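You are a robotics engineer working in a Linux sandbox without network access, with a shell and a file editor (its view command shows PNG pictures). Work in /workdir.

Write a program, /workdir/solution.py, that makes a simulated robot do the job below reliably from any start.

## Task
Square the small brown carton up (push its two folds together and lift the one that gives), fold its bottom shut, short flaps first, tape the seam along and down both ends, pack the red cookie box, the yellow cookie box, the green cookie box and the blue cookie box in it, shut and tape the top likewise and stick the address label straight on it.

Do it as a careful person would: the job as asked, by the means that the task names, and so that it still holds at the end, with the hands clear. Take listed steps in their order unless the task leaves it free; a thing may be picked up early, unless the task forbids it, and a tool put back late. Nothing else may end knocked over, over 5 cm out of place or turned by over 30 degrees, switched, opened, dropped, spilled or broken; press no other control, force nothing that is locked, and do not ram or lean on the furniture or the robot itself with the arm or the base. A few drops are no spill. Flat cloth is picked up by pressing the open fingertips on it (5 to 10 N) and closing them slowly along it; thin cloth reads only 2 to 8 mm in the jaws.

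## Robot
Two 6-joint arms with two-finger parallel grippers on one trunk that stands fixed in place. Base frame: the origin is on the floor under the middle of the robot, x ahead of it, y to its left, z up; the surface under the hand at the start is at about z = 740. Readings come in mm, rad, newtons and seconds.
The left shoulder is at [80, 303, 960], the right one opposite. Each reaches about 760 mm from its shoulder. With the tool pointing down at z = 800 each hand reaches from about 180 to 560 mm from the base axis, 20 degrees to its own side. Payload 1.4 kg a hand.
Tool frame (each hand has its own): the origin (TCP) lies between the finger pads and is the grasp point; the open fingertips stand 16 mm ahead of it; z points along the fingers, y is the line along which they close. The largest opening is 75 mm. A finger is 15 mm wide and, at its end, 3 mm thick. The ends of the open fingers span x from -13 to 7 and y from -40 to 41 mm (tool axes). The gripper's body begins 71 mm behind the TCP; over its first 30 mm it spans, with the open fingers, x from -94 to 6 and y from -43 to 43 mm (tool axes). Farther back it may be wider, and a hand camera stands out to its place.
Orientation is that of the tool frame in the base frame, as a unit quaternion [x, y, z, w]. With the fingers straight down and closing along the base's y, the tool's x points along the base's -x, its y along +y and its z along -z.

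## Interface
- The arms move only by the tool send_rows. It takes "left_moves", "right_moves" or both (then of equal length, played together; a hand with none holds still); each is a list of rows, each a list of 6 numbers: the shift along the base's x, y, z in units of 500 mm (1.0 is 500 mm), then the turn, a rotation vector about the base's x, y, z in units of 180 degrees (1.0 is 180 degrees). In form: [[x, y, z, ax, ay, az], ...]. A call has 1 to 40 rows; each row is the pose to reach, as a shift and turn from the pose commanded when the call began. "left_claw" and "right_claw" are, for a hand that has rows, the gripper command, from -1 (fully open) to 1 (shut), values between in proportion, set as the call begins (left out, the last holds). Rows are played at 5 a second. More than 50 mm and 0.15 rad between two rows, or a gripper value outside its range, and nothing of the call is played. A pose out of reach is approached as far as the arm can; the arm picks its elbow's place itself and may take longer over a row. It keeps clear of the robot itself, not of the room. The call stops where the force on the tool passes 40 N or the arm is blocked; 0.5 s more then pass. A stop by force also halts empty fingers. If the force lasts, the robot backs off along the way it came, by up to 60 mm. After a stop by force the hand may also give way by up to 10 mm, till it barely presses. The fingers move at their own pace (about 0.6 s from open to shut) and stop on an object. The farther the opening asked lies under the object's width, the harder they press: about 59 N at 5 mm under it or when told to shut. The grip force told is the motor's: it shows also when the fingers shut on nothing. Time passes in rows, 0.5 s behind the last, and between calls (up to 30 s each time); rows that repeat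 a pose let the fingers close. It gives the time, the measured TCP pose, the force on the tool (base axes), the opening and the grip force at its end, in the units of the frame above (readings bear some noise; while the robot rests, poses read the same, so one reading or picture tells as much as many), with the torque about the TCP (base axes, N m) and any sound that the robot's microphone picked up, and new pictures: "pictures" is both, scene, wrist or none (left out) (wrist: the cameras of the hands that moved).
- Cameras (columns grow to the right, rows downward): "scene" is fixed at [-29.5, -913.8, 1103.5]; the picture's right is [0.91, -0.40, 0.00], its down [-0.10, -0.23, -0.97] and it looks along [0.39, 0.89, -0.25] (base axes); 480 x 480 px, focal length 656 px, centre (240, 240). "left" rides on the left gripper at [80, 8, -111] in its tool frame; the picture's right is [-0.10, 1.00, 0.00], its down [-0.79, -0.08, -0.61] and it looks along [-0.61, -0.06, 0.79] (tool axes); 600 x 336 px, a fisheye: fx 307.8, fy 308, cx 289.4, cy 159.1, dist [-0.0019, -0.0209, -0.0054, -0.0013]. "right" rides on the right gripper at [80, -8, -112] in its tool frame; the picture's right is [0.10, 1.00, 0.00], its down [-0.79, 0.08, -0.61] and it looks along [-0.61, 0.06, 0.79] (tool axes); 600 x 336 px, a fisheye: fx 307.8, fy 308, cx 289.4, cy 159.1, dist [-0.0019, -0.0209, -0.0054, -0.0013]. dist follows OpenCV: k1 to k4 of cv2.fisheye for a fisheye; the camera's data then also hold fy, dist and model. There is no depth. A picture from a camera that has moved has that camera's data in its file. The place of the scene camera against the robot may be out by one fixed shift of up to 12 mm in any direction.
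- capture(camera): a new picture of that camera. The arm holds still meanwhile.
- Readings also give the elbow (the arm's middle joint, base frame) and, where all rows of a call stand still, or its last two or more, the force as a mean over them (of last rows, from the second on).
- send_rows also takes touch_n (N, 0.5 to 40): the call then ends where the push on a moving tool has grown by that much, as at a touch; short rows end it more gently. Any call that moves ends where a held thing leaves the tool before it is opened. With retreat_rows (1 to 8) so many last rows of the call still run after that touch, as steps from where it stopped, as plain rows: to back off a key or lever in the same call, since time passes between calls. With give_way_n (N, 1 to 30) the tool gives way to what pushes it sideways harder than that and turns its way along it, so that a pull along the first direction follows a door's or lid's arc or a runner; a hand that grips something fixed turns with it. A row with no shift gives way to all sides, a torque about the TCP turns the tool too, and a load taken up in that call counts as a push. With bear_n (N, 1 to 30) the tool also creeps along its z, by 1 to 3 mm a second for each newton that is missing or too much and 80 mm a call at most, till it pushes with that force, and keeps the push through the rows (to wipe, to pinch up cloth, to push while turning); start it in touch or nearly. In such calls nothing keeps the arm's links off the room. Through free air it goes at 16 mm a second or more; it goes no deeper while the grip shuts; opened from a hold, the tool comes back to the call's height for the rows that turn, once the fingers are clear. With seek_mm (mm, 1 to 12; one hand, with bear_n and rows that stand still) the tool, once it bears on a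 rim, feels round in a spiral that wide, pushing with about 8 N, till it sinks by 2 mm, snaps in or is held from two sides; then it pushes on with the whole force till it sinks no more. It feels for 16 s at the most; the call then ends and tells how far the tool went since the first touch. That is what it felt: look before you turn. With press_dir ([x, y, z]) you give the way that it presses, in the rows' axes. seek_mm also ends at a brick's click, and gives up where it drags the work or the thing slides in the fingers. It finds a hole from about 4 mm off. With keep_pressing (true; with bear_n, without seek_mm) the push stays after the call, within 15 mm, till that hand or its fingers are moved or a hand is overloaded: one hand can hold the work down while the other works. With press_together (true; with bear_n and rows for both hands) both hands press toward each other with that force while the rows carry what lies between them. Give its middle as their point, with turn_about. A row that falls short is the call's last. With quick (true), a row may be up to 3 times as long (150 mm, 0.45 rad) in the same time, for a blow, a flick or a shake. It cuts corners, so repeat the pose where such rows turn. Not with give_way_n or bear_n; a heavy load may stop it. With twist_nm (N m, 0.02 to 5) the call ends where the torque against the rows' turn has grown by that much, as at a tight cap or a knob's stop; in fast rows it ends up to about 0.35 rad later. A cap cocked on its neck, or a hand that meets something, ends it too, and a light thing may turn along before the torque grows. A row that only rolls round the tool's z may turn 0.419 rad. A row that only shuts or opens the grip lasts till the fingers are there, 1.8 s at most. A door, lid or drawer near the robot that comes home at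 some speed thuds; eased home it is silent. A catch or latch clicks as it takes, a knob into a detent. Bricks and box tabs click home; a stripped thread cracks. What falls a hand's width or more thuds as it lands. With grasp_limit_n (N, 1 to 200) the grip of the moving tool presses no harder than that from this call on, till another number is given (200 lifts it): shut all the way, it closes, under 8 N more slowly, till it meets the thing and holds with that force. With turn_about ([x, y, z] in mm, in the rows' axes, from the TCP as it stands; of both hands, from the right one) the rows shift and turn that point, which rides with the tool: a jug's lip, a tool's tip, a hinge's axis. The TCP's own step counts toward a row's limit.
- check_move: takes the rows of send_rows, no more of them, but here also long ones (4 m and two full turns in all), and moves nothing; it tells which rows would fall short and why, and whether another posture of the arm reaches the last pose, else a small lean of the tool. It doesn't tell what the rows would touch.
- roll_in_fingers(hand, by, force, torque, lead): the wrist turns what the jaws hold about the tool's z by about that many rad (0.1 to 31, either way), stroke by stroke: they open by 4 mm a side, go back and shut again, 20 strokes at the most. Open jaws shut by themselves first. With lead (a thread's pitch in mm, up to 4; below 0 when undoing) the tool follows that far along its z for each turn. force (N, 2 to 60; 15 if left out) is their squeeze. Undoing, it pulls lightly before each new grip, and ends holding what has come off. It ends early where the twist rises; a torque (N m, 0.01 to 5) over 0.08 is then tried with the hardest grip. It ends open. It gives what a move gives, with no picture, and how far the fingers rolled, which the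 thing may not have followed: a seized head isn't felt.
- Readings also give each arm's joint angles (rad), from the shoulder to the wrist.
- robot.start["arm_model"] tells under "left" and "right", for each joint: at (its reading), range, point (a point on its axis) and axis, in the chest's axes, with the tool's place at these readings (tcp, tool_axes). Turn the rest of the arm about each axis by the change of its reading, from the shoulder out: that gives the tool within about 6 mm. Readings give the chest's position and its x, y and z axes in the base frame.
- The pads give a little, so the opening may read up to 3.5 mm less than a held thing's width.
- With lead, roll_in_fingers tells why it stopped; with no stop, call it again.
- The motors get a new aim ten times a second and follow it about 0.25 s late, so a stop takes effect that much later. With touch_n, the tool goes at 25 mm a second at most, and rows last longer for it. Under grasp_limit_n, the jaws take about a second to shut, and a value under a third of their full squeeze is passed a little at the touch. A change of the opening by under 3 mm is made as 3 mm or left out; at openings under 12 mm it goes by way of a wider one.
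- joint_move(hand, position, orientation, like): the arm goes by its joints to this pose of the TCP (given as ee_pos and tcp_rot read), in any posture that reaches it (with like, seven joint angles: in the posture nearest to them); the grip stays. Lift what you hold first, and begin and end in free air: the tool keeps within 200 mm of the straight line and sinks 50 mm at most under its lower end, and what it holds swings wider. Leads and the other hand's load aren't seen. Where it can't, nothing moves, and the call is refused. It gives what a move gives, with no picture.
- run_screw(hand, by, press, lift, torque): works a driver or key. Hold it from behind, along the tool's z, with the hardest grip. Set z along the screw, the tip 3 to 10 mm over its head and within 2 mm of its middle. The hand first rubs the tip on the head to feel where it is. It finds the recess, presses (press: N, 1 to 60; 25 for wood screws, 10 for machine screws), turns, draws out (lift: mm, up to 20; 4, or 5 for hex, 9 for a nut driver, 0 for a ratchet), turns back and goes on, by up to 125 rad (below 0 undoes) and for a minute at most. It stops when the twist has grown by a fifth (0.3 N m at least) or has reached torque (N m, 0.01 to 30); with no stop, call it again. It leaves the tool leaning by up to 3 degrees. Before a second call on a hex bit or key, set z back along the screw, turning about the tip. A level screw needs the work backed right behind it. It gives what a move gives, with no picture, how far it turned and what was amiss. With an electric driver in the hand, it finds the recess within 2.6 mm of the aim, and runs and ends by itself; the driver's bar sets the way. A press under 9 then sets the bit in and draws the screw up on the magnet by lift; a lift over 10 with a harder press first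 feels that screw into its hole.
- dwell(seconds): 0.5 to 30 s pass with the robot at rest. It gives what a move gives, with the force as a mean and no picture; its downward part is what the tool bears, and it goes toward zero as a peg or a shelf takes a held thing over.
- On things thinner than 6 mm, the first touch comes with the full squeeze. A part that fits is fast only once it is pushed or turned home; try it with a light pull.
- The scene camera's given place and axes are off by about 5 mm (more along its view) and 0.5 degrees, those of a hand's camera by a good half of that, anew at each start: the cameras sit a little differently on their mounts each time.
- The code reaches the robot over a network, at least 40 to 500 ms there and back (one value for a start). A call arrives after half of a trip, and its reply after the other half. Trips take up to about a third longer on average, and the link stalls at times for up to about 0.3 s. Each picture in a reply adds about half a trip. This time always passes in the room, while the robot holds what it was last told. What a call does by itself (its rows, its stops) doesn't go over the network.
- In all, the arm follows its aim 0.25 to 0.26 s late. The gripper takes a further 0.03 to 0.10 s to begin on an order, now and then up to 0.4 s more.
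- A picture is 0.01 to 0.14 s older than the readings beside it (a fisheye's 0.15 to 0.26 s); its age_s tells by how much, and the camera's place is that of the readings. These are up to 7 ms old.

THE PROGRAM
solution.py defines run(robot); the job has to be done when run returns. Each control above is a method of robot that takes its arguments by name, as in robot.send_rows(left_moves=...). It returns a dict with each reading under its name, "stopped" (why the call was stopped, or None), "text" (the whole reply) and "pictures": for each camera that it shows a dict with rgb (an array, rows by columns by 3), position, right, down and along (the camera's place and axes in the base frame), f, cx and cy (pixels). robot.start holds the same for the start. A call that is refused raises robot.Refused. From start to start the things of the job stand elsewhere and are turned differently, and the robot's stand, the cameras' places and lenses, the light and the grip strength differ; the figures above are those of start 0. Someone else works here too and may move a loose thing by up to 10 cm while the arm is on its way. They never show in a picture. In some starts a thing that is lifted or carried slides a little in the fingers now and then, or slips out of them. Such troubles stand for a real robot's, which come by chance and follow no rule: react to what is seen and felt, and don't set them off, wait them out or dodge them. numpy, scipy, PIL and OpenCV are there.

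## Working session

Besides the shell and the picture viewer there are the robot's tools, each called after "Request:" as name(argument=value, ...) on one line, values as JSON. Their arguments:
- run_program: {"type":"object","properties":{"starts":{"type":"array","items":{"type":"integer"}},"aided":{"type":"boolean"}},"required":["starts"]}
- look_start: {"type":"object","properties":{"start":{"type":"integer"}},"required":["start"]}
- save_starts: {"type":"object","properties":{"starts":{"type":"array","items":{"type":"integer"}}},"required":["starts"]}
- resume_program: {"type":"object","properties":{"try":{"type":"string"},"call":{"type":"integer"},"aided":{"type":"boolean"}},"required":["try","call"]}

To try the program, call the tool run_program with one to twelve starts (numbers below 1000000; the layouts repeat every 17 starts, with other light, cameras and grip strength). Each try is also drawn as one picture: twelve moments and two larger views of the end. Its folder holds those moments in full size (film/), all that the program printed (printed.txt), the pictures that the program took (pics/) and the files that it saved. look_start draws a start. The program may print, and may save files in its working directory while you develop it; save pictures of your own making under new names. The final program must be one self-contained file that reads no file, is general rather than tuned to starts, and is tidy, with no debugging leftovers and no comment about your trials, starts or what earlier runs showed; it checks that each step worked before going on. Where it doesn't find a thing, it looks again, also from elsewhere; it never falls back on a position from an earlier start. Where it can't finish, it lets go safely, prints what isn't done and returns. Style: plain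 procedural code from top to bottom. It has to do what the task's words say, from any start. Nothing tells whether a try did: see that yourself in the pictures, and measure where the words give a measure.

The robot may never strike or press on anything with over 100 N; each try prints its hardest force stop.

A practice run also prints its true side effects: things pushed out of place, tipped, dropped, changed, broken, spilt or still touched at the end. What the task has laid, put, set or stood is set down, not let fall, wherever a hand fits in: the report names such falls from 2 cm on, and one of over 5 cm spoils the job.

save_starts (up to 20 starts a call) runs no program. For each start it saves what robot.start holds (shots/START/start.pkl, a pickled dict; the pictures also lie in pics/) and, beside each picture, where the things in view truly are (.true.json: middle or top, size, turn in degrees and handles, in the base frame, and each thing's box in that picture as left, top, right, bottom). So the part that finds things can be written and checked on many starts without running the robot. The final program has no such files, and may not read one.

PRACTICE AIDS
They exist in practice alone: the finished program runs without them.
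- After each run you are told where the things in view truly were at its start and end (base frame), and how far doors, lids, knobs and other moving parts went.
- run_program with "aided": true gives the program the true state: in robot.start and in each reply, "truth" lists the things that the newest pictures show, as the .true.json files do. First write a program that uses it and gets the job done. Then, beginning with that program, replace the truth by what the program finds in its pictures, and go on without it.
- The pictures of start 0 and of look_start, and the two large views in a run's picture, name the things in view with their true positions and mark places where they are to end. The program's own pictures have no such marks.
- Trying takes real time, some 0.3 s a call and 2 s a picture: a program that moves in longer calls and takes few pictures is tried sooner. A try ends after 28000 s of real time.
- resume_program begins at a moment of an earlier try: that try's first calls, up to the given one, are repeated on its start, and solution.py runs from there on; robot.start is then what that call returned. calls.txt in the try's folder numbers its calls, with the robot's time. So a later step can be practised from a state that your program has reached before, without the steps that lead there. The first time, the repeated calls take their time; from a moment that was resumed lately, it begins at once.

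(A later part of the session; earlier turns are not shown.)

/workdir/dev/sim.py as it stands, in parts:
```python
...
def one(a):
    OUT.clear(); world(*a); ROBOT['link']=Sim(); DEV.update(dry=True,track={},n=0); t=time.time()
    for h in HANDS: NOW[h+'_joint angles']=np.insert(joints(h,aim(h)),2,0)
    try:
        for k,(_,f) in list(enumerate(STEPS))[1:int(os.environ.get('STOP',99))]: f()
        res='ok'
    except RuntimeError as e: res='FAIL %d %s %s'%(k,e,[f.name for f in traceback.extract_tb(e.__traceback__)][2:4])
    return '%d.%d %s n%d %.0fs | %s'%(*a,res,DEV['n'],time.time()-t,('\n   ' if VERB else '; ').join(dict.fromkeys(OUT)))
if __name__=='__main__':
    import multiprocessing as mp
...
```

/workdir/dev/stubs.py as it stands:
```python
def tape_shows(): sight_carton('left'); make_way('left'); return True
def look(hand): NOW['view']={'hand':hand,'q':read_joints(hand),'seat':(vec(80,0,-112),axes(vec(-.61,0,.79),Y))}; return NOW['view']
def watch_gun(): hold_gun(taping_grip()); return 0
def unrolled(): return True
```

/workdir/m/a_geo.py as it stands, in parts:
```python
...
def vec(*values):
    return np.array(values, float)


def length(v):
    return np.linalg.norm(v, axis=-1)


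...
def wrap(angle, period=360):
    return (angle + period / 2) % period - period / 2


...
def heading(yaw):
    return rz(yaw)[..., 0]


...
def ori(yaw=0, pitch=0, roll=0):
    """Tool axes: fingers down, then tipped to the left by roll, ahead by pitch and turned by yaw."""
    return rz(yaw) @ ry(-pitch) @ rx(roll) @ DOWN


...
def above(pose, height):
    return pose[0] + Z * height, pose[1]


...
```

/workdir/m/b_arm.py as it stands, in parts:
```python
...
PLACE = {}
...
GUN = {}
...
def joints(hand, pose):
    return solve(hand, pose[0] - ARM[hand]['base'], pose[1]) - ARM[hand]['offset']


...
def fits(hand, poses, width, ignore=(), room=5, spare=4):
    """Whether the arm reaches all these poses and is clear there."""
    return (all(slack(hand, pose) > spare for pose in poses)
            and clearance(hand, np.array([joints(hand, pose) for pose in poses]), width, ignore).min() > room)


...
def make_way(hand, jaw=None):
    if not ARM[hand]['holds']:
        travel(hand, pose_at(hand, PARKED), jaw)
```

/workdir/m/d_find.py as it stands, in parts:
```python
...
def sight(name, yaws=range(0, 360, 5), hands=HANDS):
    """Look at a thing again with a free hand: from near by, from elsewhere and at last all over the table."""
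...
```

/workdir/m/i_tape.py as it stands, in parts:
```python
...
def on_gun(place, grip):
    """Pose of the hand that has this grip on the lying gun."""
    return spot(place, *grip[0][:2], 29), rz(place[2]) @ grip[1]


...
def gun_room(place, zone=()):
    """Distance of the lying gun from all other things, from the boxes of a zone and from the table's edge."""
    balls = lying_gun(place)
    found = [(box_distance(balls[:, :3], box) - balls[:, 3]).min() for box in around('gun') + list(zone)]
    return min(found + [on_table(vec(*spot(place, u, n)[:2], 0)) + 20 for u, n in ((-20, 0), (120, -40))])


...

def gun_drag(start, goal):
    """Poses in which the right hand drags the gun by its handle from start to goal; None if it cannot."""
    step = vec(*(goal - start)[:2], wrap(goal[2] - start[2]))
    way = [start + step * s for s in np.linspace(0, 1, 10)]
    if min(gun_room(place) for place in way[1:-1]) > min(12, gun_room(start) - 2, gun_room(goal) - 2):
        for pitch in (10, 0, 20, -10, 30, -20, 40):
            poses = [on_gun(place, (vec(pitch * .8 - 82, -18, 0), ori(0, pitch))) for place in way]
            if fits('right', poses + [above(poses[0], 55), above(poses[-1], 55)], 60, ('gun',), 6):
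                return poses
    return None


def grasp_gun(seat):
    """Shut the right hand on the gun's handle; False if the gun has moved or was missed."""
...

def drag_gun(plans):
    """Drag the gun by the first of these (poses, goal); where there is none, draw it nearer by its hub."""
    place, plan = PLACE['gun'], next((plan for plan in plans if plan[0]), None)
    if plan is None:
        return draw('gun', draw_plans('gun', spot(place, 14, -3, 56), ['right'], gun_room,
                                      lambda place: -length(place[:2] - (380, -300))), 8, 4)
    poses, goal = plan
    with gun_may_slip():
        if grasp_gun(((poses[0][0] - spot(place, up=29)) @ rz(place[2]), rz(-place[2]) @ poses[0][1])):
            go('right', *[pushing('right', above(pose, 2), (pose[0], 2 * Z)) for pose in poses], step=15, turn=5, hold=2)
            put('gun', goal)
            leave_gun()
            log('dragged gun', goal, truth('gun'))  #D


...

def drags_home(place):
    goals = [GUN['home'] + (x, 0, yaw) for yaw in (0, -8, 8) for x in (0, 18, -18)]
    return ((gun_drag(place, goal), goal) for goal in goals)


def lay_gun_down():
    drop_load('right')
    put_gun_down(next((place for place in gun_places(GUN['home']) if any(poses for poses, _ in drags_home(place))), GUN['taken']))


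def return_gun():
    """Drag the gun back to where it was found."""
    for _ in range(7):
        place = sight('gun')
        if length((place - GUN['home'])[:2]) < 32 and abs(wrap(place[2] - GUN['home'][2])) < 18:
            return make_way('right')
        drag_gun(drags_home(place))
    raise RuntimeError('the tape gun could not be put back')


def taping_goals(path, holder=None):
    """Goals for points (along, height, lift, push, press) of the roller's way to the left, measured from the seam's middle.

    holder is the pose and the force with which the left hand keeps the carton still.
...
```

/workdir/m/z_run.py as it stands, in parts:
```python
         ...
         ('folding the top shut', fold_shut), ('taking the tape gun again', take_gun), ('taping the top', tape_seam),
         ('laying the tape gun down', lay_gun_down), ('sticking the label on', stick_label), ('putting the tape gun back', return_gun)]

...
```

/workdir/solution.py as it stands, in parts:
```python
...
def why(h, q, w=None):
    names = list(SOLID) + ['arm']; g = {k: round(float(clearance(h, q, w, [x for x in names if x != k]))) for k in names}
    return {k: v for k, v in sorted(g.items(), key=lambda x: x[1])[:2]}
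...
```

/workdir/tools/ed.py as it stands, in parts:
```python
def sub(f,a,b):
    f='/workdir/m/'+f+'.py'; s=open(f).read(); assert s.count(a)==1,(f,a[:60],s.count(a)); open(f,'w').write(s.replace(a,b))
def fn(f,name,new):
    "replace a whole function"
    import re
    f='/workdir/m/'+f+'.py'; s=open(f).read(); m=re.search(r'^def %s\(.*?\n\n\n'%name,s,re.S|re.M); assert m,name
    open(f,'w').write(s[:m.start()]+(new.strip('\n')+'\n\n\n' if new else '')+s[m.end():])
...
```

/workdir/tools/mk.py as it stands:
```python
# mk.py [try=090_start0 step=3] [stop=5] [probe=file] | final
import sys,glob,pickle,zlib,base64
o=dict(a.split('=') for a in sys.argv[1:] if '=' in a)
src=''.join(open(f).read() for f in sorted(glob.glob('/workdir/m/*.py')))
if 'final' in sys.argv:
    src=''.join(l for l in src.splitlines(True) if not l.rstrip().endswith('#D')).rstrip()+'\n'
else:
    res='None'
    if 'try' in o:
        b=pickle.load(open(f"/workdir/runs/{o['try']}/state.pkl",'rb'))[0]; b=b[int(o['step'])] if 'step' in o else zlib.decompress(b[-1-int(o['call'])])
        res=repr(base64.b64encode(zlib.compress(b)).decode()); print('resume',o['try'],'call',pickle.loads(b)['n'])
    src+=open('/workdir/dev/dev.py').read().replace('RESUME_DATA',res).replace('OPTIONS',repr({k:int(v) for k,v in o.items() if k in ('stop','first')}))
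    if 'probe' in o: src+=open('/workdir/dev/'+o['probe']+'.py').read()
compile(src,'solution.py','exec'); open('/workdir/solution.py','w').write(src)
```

```bash
cd /workdir; cat m/b_arm.py; sed -n 1,203p m/a_geo.py
```

```text
# ---------------------------------------------------------------- moving
# All poses are true ones: the joint offsets that the cameras find are taken out on the way to the robot.

ROBOT = {}
NOW = {}
ARM = {}
PLACE = {}
SOLID = {}
CARTON = {}
GUN = {}
ROOM = {}


class Slipped(RuntimeError):
    """A held thing has left the fingers."""


def ask(control, **arguments):
    reply = getattr(ROBOT['link'], control)(**arguments)
    NOW.update(reply, sounds=NOW['sounds'] + (reply.get('heard') or ''))
    return reply


def heard():
    """The sounds since they were last asked for."""
    sounds, NOW['sounds'] = NOW['sounds'], ''
    return sounds


def begin(robot):
    ROBOT['link'] = robot
    for store in (NOW, ARM, PLACE, SOLID, CARTON, GUN, ROOM):
        store.clear()
    NOW.update(robot.start, sounds='')
    for hand in HANDS:
        ARM[hand] = dict(offset=np.zeros(6), base=np.zeros(3), mount=np.zeros(6), load=np.zeros((0, 4)), holds=False)
        rest(hand)
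    SOLID['table'] = [block((0, 0, 0), (0, 0, -200), (4000, 4000, 400))]
    SOLID['trunk'] = [block((0, 0, 0), (0, 0, 100), (350, 1000, 80)), block((0, 0, 0), (10, 0, 600), (100, 90, 1000))]


def read_joints(hand):
    return np.delete(NOW[hand + '_joint angles'], 2)


def pose_at(hand, q):
    p, R = frames(hand, q + ARM[hand]['offset'])[-1]
    return p + ARM[hand]['base'], R


def where(hand):
    return pose_at(hand, read_joints(hand))


def aim(hand):
    return ARM[hand]['aim'][:2]


def opening(hand):
    return NOW[hand + '_opening']


def joints(hand, pose):
    return solve(hand, pose[0] - ARM[hand]['base'], pose[1]) - ARM[hand]['offset']


def slack(hand, pose):
    """Degrees that the tightest joint has left at this pose."""
    q = joints(hand, pose)
    return np.degrees(np.minimum(q - LOW, HIGH - q).min())


def rest(hand):
    """Take the measured pose as the commanded one, as the robot does after a stop."""
    sent = vec(*NOW[hand + '_ee_pos']), Rotation.from_quat(NOW[hand + '_tcp_rot']).as_matrix(), 0
    ARM[hand].update(sent=sent, aim=where(hand) + (0,), drift=np.zeros(6))


def pushing(hand, pose, *loads):
    """The pose with the preload at which the soft joints exert these (point, force) loads."""
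    links = frames(hand, joints(hand, pose) + ARM[hand]['offset'])
    torque = [sum(np.cross(at - ARM[hand]['base'] - p, force) for at, force in loads) @ R[:, k]
              for (p, R), k in zip(links, JOINT_AXES)]
    return pose[0], pose[1], torque * senses(hand) / STIFFNESS


def leaning(hand, pose, press, pull=np.zeros(3)):
    """The pose with its fingertips pressing down and pulling."""
    return pushing(hand, pose, (behind(pose, -16)[0], pull - press * Z))


def pieces(starts, ends, step, turn):
    """Cut the moves of the hands into equally many pieces of at most step mm and turn degrees."""
    count = max(max(length(ends[h][0] - starts[h][0]) / step,
                    np.degrees(length(rotvec(ends[h][1] @ starts[h][1].T))) / turn) for h in ends)
    return [{h: between(starts[h], ends[h], s) for h in ends} for s in np.linspace(0, 1, int(count) + 2)[1:]]


def make_rows(goals, step, turn, pace=48):
    """Rows that go straight through the goals, each a {hand: pose}, and lead the joints by their friction.

    Each row gives, for each hand, the pose to send, the pose aimed at, the way the joints drift and the goal's number.
    """
    rows = [{h: ARM[h] for h in goals[0]}]
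    before = {h: joints(h, aim(h)) + ARM[h]['aim'][2] for h in goals[0]}
    for number, goal in enumerate(goals):
        goal = {h: (tuple(pose) + (0,))[:3] for h, pose in goal.items()}
        for piece in pieces({h: rows[-1][h]['aim'] for h in goal}, goal, step, turn):
            raw, drift = {}, {}
            for h, pose in piece.items():
                if slack(h, pose) < -6:
                    log('REACH', h, pose[0], np.degrees(joints(h, pose)))  #D
                    raise RuntimeError(f'a pose lies out of the {h} arm\'s reach')
                watch(h, pose)  #D
                q = joints(h, pose) + pose[2]
                drift[h] = np.clip(rows[-1][h]['drift'] + (q - before[h]) / np.radians(.2), -1, 1)
                before[h] = q
                raw[h] = frames(h, np.clip(q + FRICTION * drift[h], LOW + .01, HIGH - .01))[-1] + (0,)
            rows += [{h: dict(sent=sent[h], aim=piece[h], drift=drift[h], goal=number) for h in goal}
                     for sent in pieces({h: rows[-1][h]['sent'] for h in goal}, raw, pace, 8.3)]
    return rows[1:]


def as_moves(rows):
    return {h + '_moves': [np.r_[(row[h]['sent'][0] - p) / 500, rotvec(row[h]['sent'][1] @ R.T) / np.pi].tolist() for row in rows]
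            for h in rows[0] for p, R, _ in [ARM[h]['sent']]}


def allowed(*goals):
    """Whether the robot itself would go through these goals."""
    return 'fall short' not in ask('check_move', **as_moves(make_rows(goals, 44, 8)[:40]))['text']


def move(*goals, step=35, turn=7, pace=48, hold=0, jaws=None, **options):
    """Go straight through the goals, each a {hand: pose}; pace limits a row's length with its preload.

    Raises RuntimeError if the robot stops on the way, except where open fingers merely part from a thing.
    """
    for h in jaws or {}:
        ARM[h]['holds'] = False
    rows = make_rows(goals, step, turn, pace)
    rows += rows[-1:] * hold
    claws = {h + '_claw': float(1 - width / 37.5) for h, width in (jaws or {}).items()}
    for first in range(0, len(rows), 40):
        part = rows[first:first + 40]
        reply = ask('send_rows', **as_moves(part), **claws, **options)
        if reply['stopped'] or 'out of reach' in reply['text']:
            aims = {h: ARM[h]['aim'] for h in HANDS}
            for h in HANDS if reply['stopped'] else goals[0]:
                rest(h)
            parted = re.search(r'row (\d+) \((\w+) hand\): the held thing left', reply['stopped'] or '')
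            if parted and not ARM[parted[2]]['holds']:
                left_over = goals[part[:int(parted[1])][-1][next(iter(goals[0]))]['goal']:]
                return move(*[{**aims, **goal} for goal in left_over], step=step, turn=turn, hold=hold, **options)
            if parted:
                raise Slipped(f'a thing slipped from the {parted[2]} hand')
            raise RuntimeError(f'a move was stopped ({reply["stopped"] or "out of reach"})')
        for h, row in part[-1].items():
            ARM[h].update(row)


def go(hand, *poses, jaw=None, **options):
    move(*[{hand: pose} for pose in poses], jaws=None if jaw is None else {hand: jaw}, **options)


def shift(hand, by, **options):
    go(hand, (aim(hand)[0] + by, aim(hand)[1]), **options)


def grip(hand, width, force=200):
    """Set the jaws where the hand stands; gives the opening that they come to."""
    if ask('send_rows', **{hand + '_moves': [[0.] * 6] * 4, hand + '_claw': float(1 - width / 37.5)}, grasp_limit_n=force)['stopped']:
        for h in HANDS:
            rest(h)
    ARM[hand]['holds'] = width == 0
    return opening(hand)


def body(hand, q, width=None):
    """Balls of the upper arm, of the forearm, and of the hand with what it holds."""
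    links = [(p + ARM[hand]['base'], R) for p, R in frames(hand, q + ARM[hand]['offset'])]
    tool = np.r_[hand_balls(opening(hand) if width is None else width), ARM[hand]['load']]
    return arm_balls(links) + (carried(links[-1], tool),)


def gaps(hand, q, width=None, ignore=()):
    """Distances of the arm from itself and from each thing that is known, for one set of joint angles or many."""
    upper, fore, tool = body(hand, q, width)
    balls = np.concatenate([fore, tool], -2)
    found = [ball_gap(tool, upper)]
    if 'arm' not in ignore:
        other = np.concatenate(body(OTHER[hand], joints(OTHER[hand], aim(OTHER[hand]))))
        found.append(ball_gap(np.concatenate([upper, balls], -2), other) - 25)
    for name in sorted(set(SOLID) - set(ignore)):
        found.append(np.min([box_distance(balls[..., :3], box) - balls[..., 3] for box in SOLID[name]], (0, -1)))
    return np.stack(found, -1)


def clearance(hand, q, width=None, ignore=()):
    return gaps(hand, q, width, ignore).min(-1)


def fits(hand, poses, width, ignore=(), room=5, spare=4):
    """Whether the arm reaches all these poses and is clear there."""
    return (all(slack(hand, pose) > spare for pose in poses)
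            and clearance(hand, np.array([joints(hand, pose) for pose in poses]), width, ignore).min() > room)


def route(hand, start, goal, width, room):
    """Joint-space corners of a way that keeps room mm clear, or less near its ends; None if there is none."""
    ends = [(pose_at(hand, q)[0], q, gaps(hand, q, width)) for q in (start, goal)]

    def free(a, b):
        way = np.linspace(a, b, 3 + int(np.abs((b - a) * (2, 2, 2, 1, 1, .6)).max() / .06))
        p = pose_at(hand, way)[0]
        need = np.min([gap - 1.5 + room / 240 * (length(p - at) + 40 * length(way - q))[:, None] for at, q, gap in ends], 0)
        return all((gaps(hand, way[k::4], width) > np.minimum(need[k::4], room)).all() for k in range(min(4, len(way))))

    if free(start, goal):
        return [goal]
    dice = np.random.default_rng(0)
    vias = [joints(hand, (p + Z * up - R[:, 2] * back, R)) for p, R in (pose_at(hand, start), pose_at(hand, goal))
            for up in (0, 40, 90, 150) for back in (0, 40, 90) if up or back]
    corners = np.array([start, goal, joints(hand, (vec(300, 300 * SIDE[hand], 1010), ori(0, 15)))])
    vias = np.r_[vias, dice.dirichlet((1, 1, .6), 300) @ corners + dice.normal(0, 1, (300, 6)) * dice.uniform(.1, .6, (300, 1))]
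    vias = np.clip(vias, LOW + .06, HIGH - .06)
    links = frames(hand, vias)
    wrist_ahead = ((links[4][0] - links[0][0]) * links[0][1][..., 0]).sum(1) > 90
    vias = vias[wrist_ahead & (clearance(hand, vias, width) > room)]
    near_start, near_goal = [], []
    for via in vias[np.argsort(length(vias - start) + length(vias - goal))][:90]:
        a, b = free(start, via), free(via, goal)
        if a and b:
            return [via, goal]
        for first, second in [(via, v) for v in near_goal[-4:] if a] + [(v, via) for v in near_start[-4:] if b]:
            if free(first, second):
                return [first, second, goal]
        near_start += [via] * a
        near_goal += [via] * b
    return None


def travel(hand, pose, jaw=None, **options):
    """Go to a pose by the joints, round all that is in the way."""
    start, goal = joints(hand, aim(hand)), joints(hand, pose)
    width = max(opening(hand), jaw or 0)
    corners = next(filter(None, (route(hand, start, goal, width, room) for room in (28, 12, 3))), None)
    if corners is None:
        log('NO WAY', hand, pose[0], why(hand, start, width), why(hand, goal, width))  #D
        raise RuntimeError(f'the {hand} arm finds no free way')
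    poses = []
    for a, b in zip([start] + corners, corners):
        p = pose_at(hand, np.linspace(a, b, 9))[0]
        count = int(max(8 * length(np.diff(p, axis=0)).max() / 40, length(b - a) / .2)) + 2
        poses += [pose_at(hand, q) for q in np.linspace(a, b, count)[1:]]
    go(hand, *[p + tuple(pose[2:]) for p in poses], jaw=jaw, **{'step': 44, 'turn': 8, **options})
    if options.get('hold') and length(where(hand)[0] - aim(hand)[0]) > 8: log('lag', hand, where(hand)[0] - aim(hand)[0])  #D


def make_way(hand, jaw=None):
    if not ARM[hand]['holds']:
        travel(hand, pose_at(hand, PARKED), jaw)


"""Erects, tapes, fills, shuts and labels a small carton with two arms.

Lengths are in mm, forces in N, joint angles in rad and all other angles in degrees.
A pose is (position, axes), a place is (x, y, yaw) and a box is (centre, axes, half size).
"""
import re
from contextlib import contextmanager, suppress

import cv2
import numpy as np
from scipy.ndimage import map_coordinates
from scipy.optimize import least_squares
from scipy.spatial.transform import Rotation

HANDS = ('left', 'right')
OTHER = {'left': 'right', 'right': 'left'}
SIDE = {'left': 1, 'right': -1}
TABLE = 740.
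X, Y, Z = np.eye(3)
DOWN = np.diag([-1., 1, -1])


# ---------------------------------------------------------------- geometry

def vec(*values):
    return np.array(values, float)


def length(v):
    return np.linalg.norm(v, axis=-1)


def unit(v):
    return v / length(v)[..., None]


def wrap(angle, period=360):
    return (angle + period / 2) % period - period / 2


def spin(axis, radians):
    """Rotation matrices about one coordinate axis."""
    i, j = (axis + 1) % 3, (axis + 2) % 3
    R = np.zeros(np.shape(radians) + (3, 3))
    R[..., axis, axis] = 1
    R[..., i, i] = R[..., j, j] = np.cos(radians)
    R[..., j, i] = np.sin(radians)
    R[..., i, j] = -R[..., j, i]
    return R


def rx(angle):
    return spin(0, np.radians(angle))


def ry(angle):
    return spin(1, np.radians(angle))


def rz(angle):
    return spin(2, np.radians(angle))


def heading(yaw):
    return rz(yaw)[..., 0]


def yaw_of(v):
    return np.degrees(np.arctan2(v[1], v[0]))


def rotvec(R):
    return Rotation.from_matrix(R).as_rotvec()


def rotation(v):
    return Rotation.from_rotvec(v).as_matrix()


def ori(yaw=0, pitch=0, roll=0):
    """Tool axes: fingers down, then tipped to the left by roll, ahead by pitch and turned by yaw."""
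    return rz(yaw) @ ry(-pitch) @ rx(roll) @ DOWN


def axes(z, x):
    z = unit(z)
    x = unit(x - z * (x @ z))
    return np.c_[x, np.cross(z, x), z]


def tip(point, R):
    """The pose that has the fingertips at this point."""
    return point - 16 * R[:, 2], R


def above(pose, height):
    return pose[0] + Z * height, pose[1]


def behind(pose, distance):
    return pose[0] - pose[1][:, 2] * distance, pose[1]


def spot(place, along=0, across=0, up=0):
    """A point given in the axes of a place on the table."""
    return vec(place[0], place[1], TABLE) + rz(place[2]) @ vec(along, across, up)


def block(place, centre, size):
    return spot(place, *centre), rz(place[2]), vec(*size) / 2


def box_distance(points, box):
    d = np.abs((points - box[0]) @ box[1]) - box[2]
    return length(np.maximum(d, 0)) + np.minimum(d.max(-1), 0)


def between(a, b, s):
    """The pose, with its joint preload, at the fraction s of the way from a to b."""
    return a[0] + (b[0] - a[0]) * s, rotation(rotvec(b[1] @ a[1].T) * s) @ a[1], a[2] + (b[2] - a[2]) * s


# ---------------------------------------------------------------- arm model

LOW = np.radians([-148, -42, 28, -88, 2, -118])
HIGH = np.radians([173, 118, 175, 88, 178, 118])
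PARKED = np.radians([10, -25, 90, 55, 90, 0])
JOINT_AXES = (2, 1, 1, 1, 2, 0)
JOINT_ZERO = np.radians([0, 0, 90, 0, 90, 0])
LINKS = np.array([(20, 0, 0), (0, 0, 264), (245, 0, 60), (74, 0, 0), (35.3, 0, 0), (131, 0, -44)])
STIFFNESS = vec(80, 80, 80, 10, 10, 10) * 1000
FRICTION = np.radians([.25, .6, .55, .4, .45, .35])
FINGER = np.array([(16, 2.5, -7), (4, 3.5, -15), (-8, 5, -25), (-18, 9, -35), (-36, 17, -55), (-52, 25, -97),
                   (-65, 25, -97)])


def shoulder(hand):
    return vec(60, 300 * SIDE[hand], 960)


def senses(hand):
    return vec(-SIDE[hand], 1, 1, 1, SIDE[hand], -SIDE[hand])


def frames(hand, q):
    """Poses of the six links and, last, of the tool; q may hold many sets of joint angles."""
    angles = (q - JOINT_ZERO) * senses(hand)
    p, R, out = shoulder(hand), np.eye(3), []
    for k in range(6):
        R = R @ spin(JOINT_AXES[k], angles[..., k])
        out.append((p, R))
        p = p + R @ LINKS[k]
    return out + [(p, R @ ry(90))]


def solve(hand, p, R):
    """Joint angles for a tool pose; beyond its reach the arm comes out stretched, outside its limits."""
    w = p - 166.3 * R[:, 2] - 44 * R[:, 0] - shoulder(hand)
    swing = np.arctan2(w[1], w[0])
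    R = spin(2, -swing) @ R
    yaw, pitch = np.arcsin(np.clip(R[1, 2], -1, 1)), np.arctan2(-R[2, 2], R[0, 2])
    r, z = np.hypot(w[0], w[1]) - 20 - 74 * np.cos(pitch), w[2] + 74 * np.sin(pitch)
    upper, fore = length(LINKS[1:3])
    elbow = np.arccos(np.clip((r * r + z * z - upper ** 2 - fore ** 2) / (2 * upper * fore), -1, 1))
    q2 = np.arctan2(r, z) - np.arctan2(fore * np.sin(elbow), upper + fore * np.cos(elbow))
    q3 = elbow + np.arctan2(60, 245) - np.pi / 2
    rest = (spin(1, pitch) @ spin(2, yaw)).T @ R
    angles = vec(swing, q2, q3, wrap(pitch - q2 - q3, 2 * np.pi), yaw, np.arctan2(rest[2, 1], rest[1, 1]))
    return angles * senses(hand) + JOINT_ZERO


def finger_points(opening, side):
    return np.array([(x, side * (opening / 2 + y), z) for z, thick, back in FINGER for x in (back, 7) for y in (0, thick)])


def hand_balls(opening):
    """Balls (x, y, z, radius) that fill the gripper and its camera, in the tool's axes."""
    balls = [(x, side * (opening + thick) / 2, z, thick / 2) for z, thick, back in FINGER[:-1] for side in (1, -1)
             for x in np.linspace(back + thick / 2, 7 - thick / 2, 2 + int(-back / 40))]
    balls += [(x, y, -77, 13) for x in (-85, -58, -32, -5) for y in (-31, 0, 31)]
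    balls += [(-44, 0, z, 31) for z in (-110, -135, -160, -185)]
    return np.array(balls + [(-84, 0, -105, 14), (15, 0, -125, 8), (50, 0, -125, 8), (90, 0, -124, 23)])


def carried(pose, balls):
    """Balls given in a pose's axes, in the base frame."""
    centres = pose[0][..., None, :] + balls[:, :3] @ np.swapaxes(pose[1], -1, -2)
    return np.concatenate([centres, np.broadcast_to(balls[:, 3:], centres.shape[:-1] + (1,))], -1)


def arm_balls(links):
    """Balls that fill the upper arm, and those that fill the forearm and wrist."""
    upper = carried(links[1], np.array([(0, 0, z, 45) for z in (0, 55, 110, 165, 215, 264)]))
    fore = carried(links[2], np.array([(x, 0, 60, 40) for x in (50, 100, 150, 200, 245)]))
    wrist = carried(links[3], np.array([(40, 0, 40, 36), (74, 0, 60, 38)]))
    return upper, np.concatenate([fore, wrist], -2)


def ball_gap(a, b):
    gaps = length(a[..., :, None, :3] - b[..., None, :, :3]) - a[..., :, None, 3] - b[..., None, :, 3]
    return gaps.min((-1, -2))
```

```bash
cd /workdir; cat > /tmp/b.py <<'E'
import sys
src=open('/workdir/dev/sim.py').read().replace("if __name__=='__main__':","if 0:")
exec(src)
for a in ((0,3),(13,3),(6,4),(9,6)):
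    r=one(a); print(r[:60]); home_=GUN['home']; print('home',home_,'now',PLACE['gun'],'room home',gun_room(home_),'label',PLACE['label'],'carton',PLACE['carton'])
    for pitch in (10,-20,40):
        pose=on_gun(home_,(vec(pitch*.8-82,-18,0),ori(0,pitch))); q=joints('right',pose); print(pitch,np.degrees(q),why('right',q,60))
        pose=on_gun(PLACE['gun'],(vec(pitch*.8-82,-18,0),ori(0,pitch))); q=joints('right',pose); print('  now',np.degrees(q),why('right',q,60))
    start,goal=PLACE['gun'],home_
    step = vec(*(goal - start)[:2], wrap(goal[2] - start[2])); print([round(gun_room(start+step*s)) for s in np.linspace(0,1,10)])
E
python3 /tmp/b.py
```

```text
0.3 FAIL 15 the tape gun could not be put back [] n409 32s |
home [ 456.8 -304.2   22.4] now [ 325.4 -252.   -76.2] room home 17.66980197564581 label [ 394.9 -458.    -1.2] carton [404.2 -20.  -88.6]
10 [ -7.2  29.8 117.8  22.2  85.8 -27.3] {'gun': -16, 'label': -2}
  now [ 24.3  16.1 139.1  25.  100.6 102.5] {'gun': 6, 'table': 11}
-20 [ -2.9  48.9  92.   55.7  99.2 -22. ] {'gun': -18, 'label': -3}
  now [ 10.3  22.2 141.5  16.1  70.8  88.2] {'gun': -22, 'table': 11}
40 [-13.4  22.2 140.7 -18.6  68.4 -27.1] {'gun': -19, 'label': -5}
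  now [ 37.9  26.3 130.   40.8 126.7 122.1] {'gun': 3, 'table': 12}
[32, -1, -23, -17, -7, 24, 56, 59, 48, 18]
13.3 FAIL 15 the tape gun could not be put back [] n403 25s 
home [ 289.2 -316.    13.1] now [ 303.9 -242.4  -85.2] room home 16.0 label [ 361.9 -443.7   -0.9] carton [408.3 -31.6 -86.3]
10 [-14.3   6.1 155.   13.1  85.7 -25.7] {'trunk': -28, 'gun': -10}
  now [ 26.2  19.6 135.7  31.5  99.7 113. ] {'gun': 6, 'table': 11}
-20 [ -7.9  27.9 134.7  39.2  97.5 -18.4] {'gun': -22, 'table': 11}
  now [ 13.   23.  142.5  14.8  70.6 100. ] {'gun': -22, 'table': 11}
40 [-26.4   2.  174.8 -26.5  66.  -30.9] {'trunk': -41, 'gun': -18}
  now [ 38.1  32.  122.2  53.4 123.  131.9] {'gun': 3, 'table': 12}
[35, 13, -4, -26, -36, -28, -15, 0, 16, 16]
6.4 FAIL 15 the tape gun could not be put back [] n405 29s |
home [ 425.6 -176.    16.5] now [ 371.9 -265.9  -47.4] room home -15.965460278808 label [ 543.8 -295.9   -2.7] carton [407.  -17.8 -88.5]
10 [ 16.5  24.  126.9  15.5  89.8   0.8] {'gun': -21, 'table': 11}
  now [ 14.8  15.2 140.1  16.4  98.6  62.6] {'gun': 6, 'table': 11}
-20 [16.5 44.7 99.8 51.9 89.8  0.8] {'gun': -25, 'table': 11}
  now [  4.1  30.  127.5  31.8  74.3  50.5] {'gun': -22, 'table': 11}
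40 [ 16.6  16.5 152.5 -32.5  89.8   0.8] {'gun': -24, 'table': 12}
  now [ 29.   14.1 148.5   2.7 128.5  73.2] {'gun': 3, 'table': 12}
[36, 33, 23, 3, -15, -31, -41, -17, -3, -16]
9.6 FAIL 15 the tape gun could not be put back [] n404 25s |
home [ 395.5 -235.6    6. ] now [ 352.2 -312.6  -47.3] room home 28.75592511896277 label [ 507.2 -413.9    9.4] carton [410.  -37.2 -84.7]
10 [  8.7  19.4 135.   15.6  91.5   3.7] {'gun': -15, 'table': 11}
  now [  5.2  13.  143.9  16.9  98.9  53.2] {'gun': 6, 'table': 11}
-20 [  8.1  40.2 109.6  50.1  90.    3. ] {'gun': -22, 'table': 11}
  now [ -4.6  29.9 128.6  36.2  77.3  42. ] {'gun': -22, 'table': 11}
40 [  9.6  12.3 159.9 -32.1  93.6   3.7] {'gun': -23, 'trunk': 2}
  now [ 19.4  10.  156.   -4.  127.3  61.8] {'gun': 3, 'trunk': 6}
[33, 24, 15, -4, -23, -19, 0, 20, 41, 29]
```

```bash
cd /workdir; cat > /tmp/e.py <<'E'
exec(open('tools/ed.py').read())
fn('i_tape','gun_drag','''def gun_drag(start, goal):
    """Poses in which the right hand drags the gun by its handle from start to goal; None if it cannot."""
    step = vec(*(goal - start)[:2], wrap(goal[2] - start[2]))
    room = min(12, gun_room(start) - 2, gun_room(goal) - 2)
    ways = ([start + step * s + bow * 4 * s * (1 - s) for s in np.linspace(0, 1, 10)]
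            for bow in (0, 30 * Y, -30 * Y, 60 * Y, 60 * (Y - X), 60 * (Y + X)))
    way = next((way for way in ways if all(gun_room(place) > room for place in way[1:-1])), [])
    for pitch in (10, 0, 20, -10, 30, -20, 40) if way else ():
        poses = [on_gun(place, (vec(pitch * .8 - 82, -18, 0), ori(0, pitch))) for place in way]
        if fits('right', poses + [above(poses[0], 55), above(poses[-1], 55)], 60, ('gun',), 6):
            return poses
    return None
''')
sub('i_tape','''def drag_gun(plans):
    """Drag the gun by the first of these (poses, goal); where there is none, draw it nearer by its hub."""''','''def drag_gun(plans, towards=(380, -300)):
    """Drag the gun by the first of these (poses, goal); where there is none, draw it towards a point by its hub."""''')
sub('i_tape','lambda place: -length(place[:2] - (380, -300))), 8, 4)','lambda place: -3 * length(place[:2] - towards)), 8, 4)')
fn('i_tape','drags_home','''def drags_home(place, within):
    """Drags to where the gun was found, or to places within this distance of it, the nearest first."""
    steps = [0 * X] + [far * heading(yaw) for far in (15, 28, 55, 90) if far < within for yaw in (0, 180, -90, 90)]
    goals = [GUN['home'] + step + yaw * Z for step in steps for yaw in (0, -9, 9)]
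    return ((gun_drag(place, goal), goal) for goal in goals if gun_room(goal) > 0)
''')
sub('i_tape','for poses, _ in drags_home(place))','for poses, _ in drags_home(place, 20))')
fn('i_tape','return_gun','''def return_gun():
    """Drag the gun back to where it was found."""
    for _ in range(6):
        place = sight('gun')
        off = length((place - GUN['home'])[:2])
        if abs(wrap(place[2] - GUN['home'][2])) > 18:
            drag_gun(drags_home(place, 100))
        elif off > 36:
            drag_gun(drags_home(place, off - 15), GUN['home'][:2])
        else:
            return make_way('right')
    raise RuntimeError('the tape gun could not be put back')
''')
E
cat tools/ed.py; python3 /tmp/e.py; (V=1 python3 dev/sim.py "[0,13]" "[3]"; V=1 python3 dev/sim.py "[6,9]" "[4,6]") > /tmp/simv.txt 2>&1; grep -E "FAIL|ok|gun|Error" /tmp/simv.txt | cut -c1-110
cat > /tmp/b.py <<'E'
import sys
src=open('/workdir/dev/sim.py').read().replace("if __name__=='__main__':","if 0:")
exec(src)
for a in ((9,5),(4,5)):
    r=one(a); print(r[:60]); print({k:np.round(v) for k,v in PLACE.items()})
E
python3 /tmp/b.py
```

```text
def sub(f,a,b):
    f='/workdir/m/'+f+'.py'; s=open(f).read(); assert s.count(a)==1,(f,a[:60],s.count(a)); open(f,'w').write(s.replace(a,b))
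def fn(f,name,new):
    "replace a whole function"
    import re
    f='/workdir/m/'+f+'.py'; s=open(f).read(); m=re.search(r'^def %s\(.*?\n\n\n'%name,s,re.S|re.M); assert m,name
    open(f,'w').write(s[:m.start()]+(new.strip('\n')+'\n\n\n' if new else '')+s[m.end():])
def add(f,new): open('/workdir/m/'+f+'.py','a').write(new.strip('\n')+'\n\n\n')
0.3 ok n378 25s | carry green [516. 246.9 -68.6] left (0, -8, 0) [356.2 447. 161.6]
   took green (0, -8, 0) 54 None
   draw gun [455.6 -301. 21.6] right [-80. 0. 0.] [6.6 37.6 93.5 47.3 90.7 -81.7]
   dragged gun [314.6 -309.6 59.5] None
   gun down [293.7 -282.1 -75.5] None
   took yellow (180, -8, 0) 54 None
   took green (180, -8, 0) 54 None
   took red (0, 18, 0) 54 None
   took red (0, -8, 0) 54 None
   took blue (180, 18, 0) 54 None
   took blue (0, -8, 0) 54 None
   gun down [504.9 -300.6 -63.3] None
   dragged gun [471.8 -304.2 13.4] None
13.3 ok n367 23s | carry yellow [243.4 249.4 -178.1] left (180, -8, 0) [410.9 432.3 78.9]
   took yellow (180, -8, 0) 54 None
   took blue (0, -8, 0) 54 None
   dragged gun [504.4 -304.6 -65.7] None
   gun down [267.1 -283.7 -86.1] None
   took red (0, -8, 0) 54 None
   took green (0, -8, 0) 54 None
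   gun down [504.9 -300.6 -63.3] None
   dragged gun [304.2 -316. 4.1] None
6.4 ok n374 26s | carry yellow [345.6 385. 143.7] left (0, -8, 0) [419.8 438.9 15.6]
   took yellow (0, -8, 0) 54 None
   took blue (180, 5, 0) 54 None
   dragged gun [352.3 -281.2 67.4] None
   gun down [336.8 -253.1 -59.2] None
   turn_over r label=-10,gun=-2
   turn_over r label=-11,gun=-3
   took red (0, -8, -8) 54 None
   took blue (0, -8, 0) 54 None
   took green (180, 30, 0) 54 None
   took green (0, -8, 0) 54 None
   gun down [362.5 -274. 74.1] None
   dragged gun [425.6 -191. 7.5] None
6.6 ok n366 22s | carry blue [507.7 358.5 -120.8] left (180, -8, 0) [452.6 448.2 168.1]
   took blue (180, -8, 0) 54 None
   took yellow (0, -8, 0) 54 None
   dragged gun [342.1 -288.5 63.3] None
   gun down [294.6 -363.5 63.2] None
   turn_over r gun=0
   took red (180, -8, 0) 54 None
   took green (180, -8, 0) 54 None
   gun down [352.3 -281.2 67.4] None
   dragged gun [387. -210.9 16.6] None
9.4 ok n365 19s | carry blue [439.9 315.1 -89.5] left (0, -8, 0) [473.9 463.2 16.3]
   took blue (0, -8, 0) 54 None
   took red (0, -8, 0) 54 None
   dragged gun [374.2 -291.8 76.2] None
   gun down [321. -369.1 71.1] None
   turn_over r gun=0
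   took yellow (180, -8, 0) 54 None
   took green (180, -8, 0) 54 None
   gun down [362.5 -274. 74.1] None
   dragged gun [451.8 -222.7 17.4] None
9.6 ok n373 22s | draw green [211.9 361. 62.3] left [110. 0. 0.] [-9.1 12.8 140.9 42.7 87.7 -77.7]
   took blue (0, -8, 0) 54 None
   took red (0, -8, 0) 54 None
   dragged gun [352.3 -281.2 67.4] None
   gun down [321. -369.1 71.1] None
   took red (180, -8, 0) 54 None
   took yellow (180, -8, 0) 54 None
   took green (0, -8, 0) 54 None
   gun down [357.4 -222.4 -45.8] None
   dragged gun [395.5 -207.6 6. ] None
9.5 FAIL 1 the green is out of reach ['make_room', 'rearrang
{'flat': array([269.,  81., -64.]), 'leaflet': array([703.,  92.,   2.]), 'gun': array([ 433., -243.,   -0.]), 'label': array([ 518., -408.,    9.]), 'red': array([451., 129., -71.]), 'yellow': array([337., 415.,  32.]), 'green': array([174., 391.,  24.]), 'blue': array([469., 344., 178.])}
4.5 FAIL 1 the green is out of reach ['make_room', 'rearrang
{'flat': array([436., -39., -98.]), 'leaflet': array([ 816., -134.,    3.]), 'gun': array([ 418., -325.,    6.]), 'label': array([ 440., -502.,    5.]), 'red': array([436., 373.,   8.]), 'yellow': array([341., 439.,  16.]), 'green': array([735., 183., 105.]), 'blue': array([ 625.,  -90., -171.])}
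```

```bash
cd /workdir; python3 tools/mk.py; (python3 dev/sim.py "[0,1,3,4,5,6,7,8,9,10,11,12,13,14,15,16]" "[7,8,9]" > /tmp/sim789.txt 2>&1 &)
```

```text
(no output)
```

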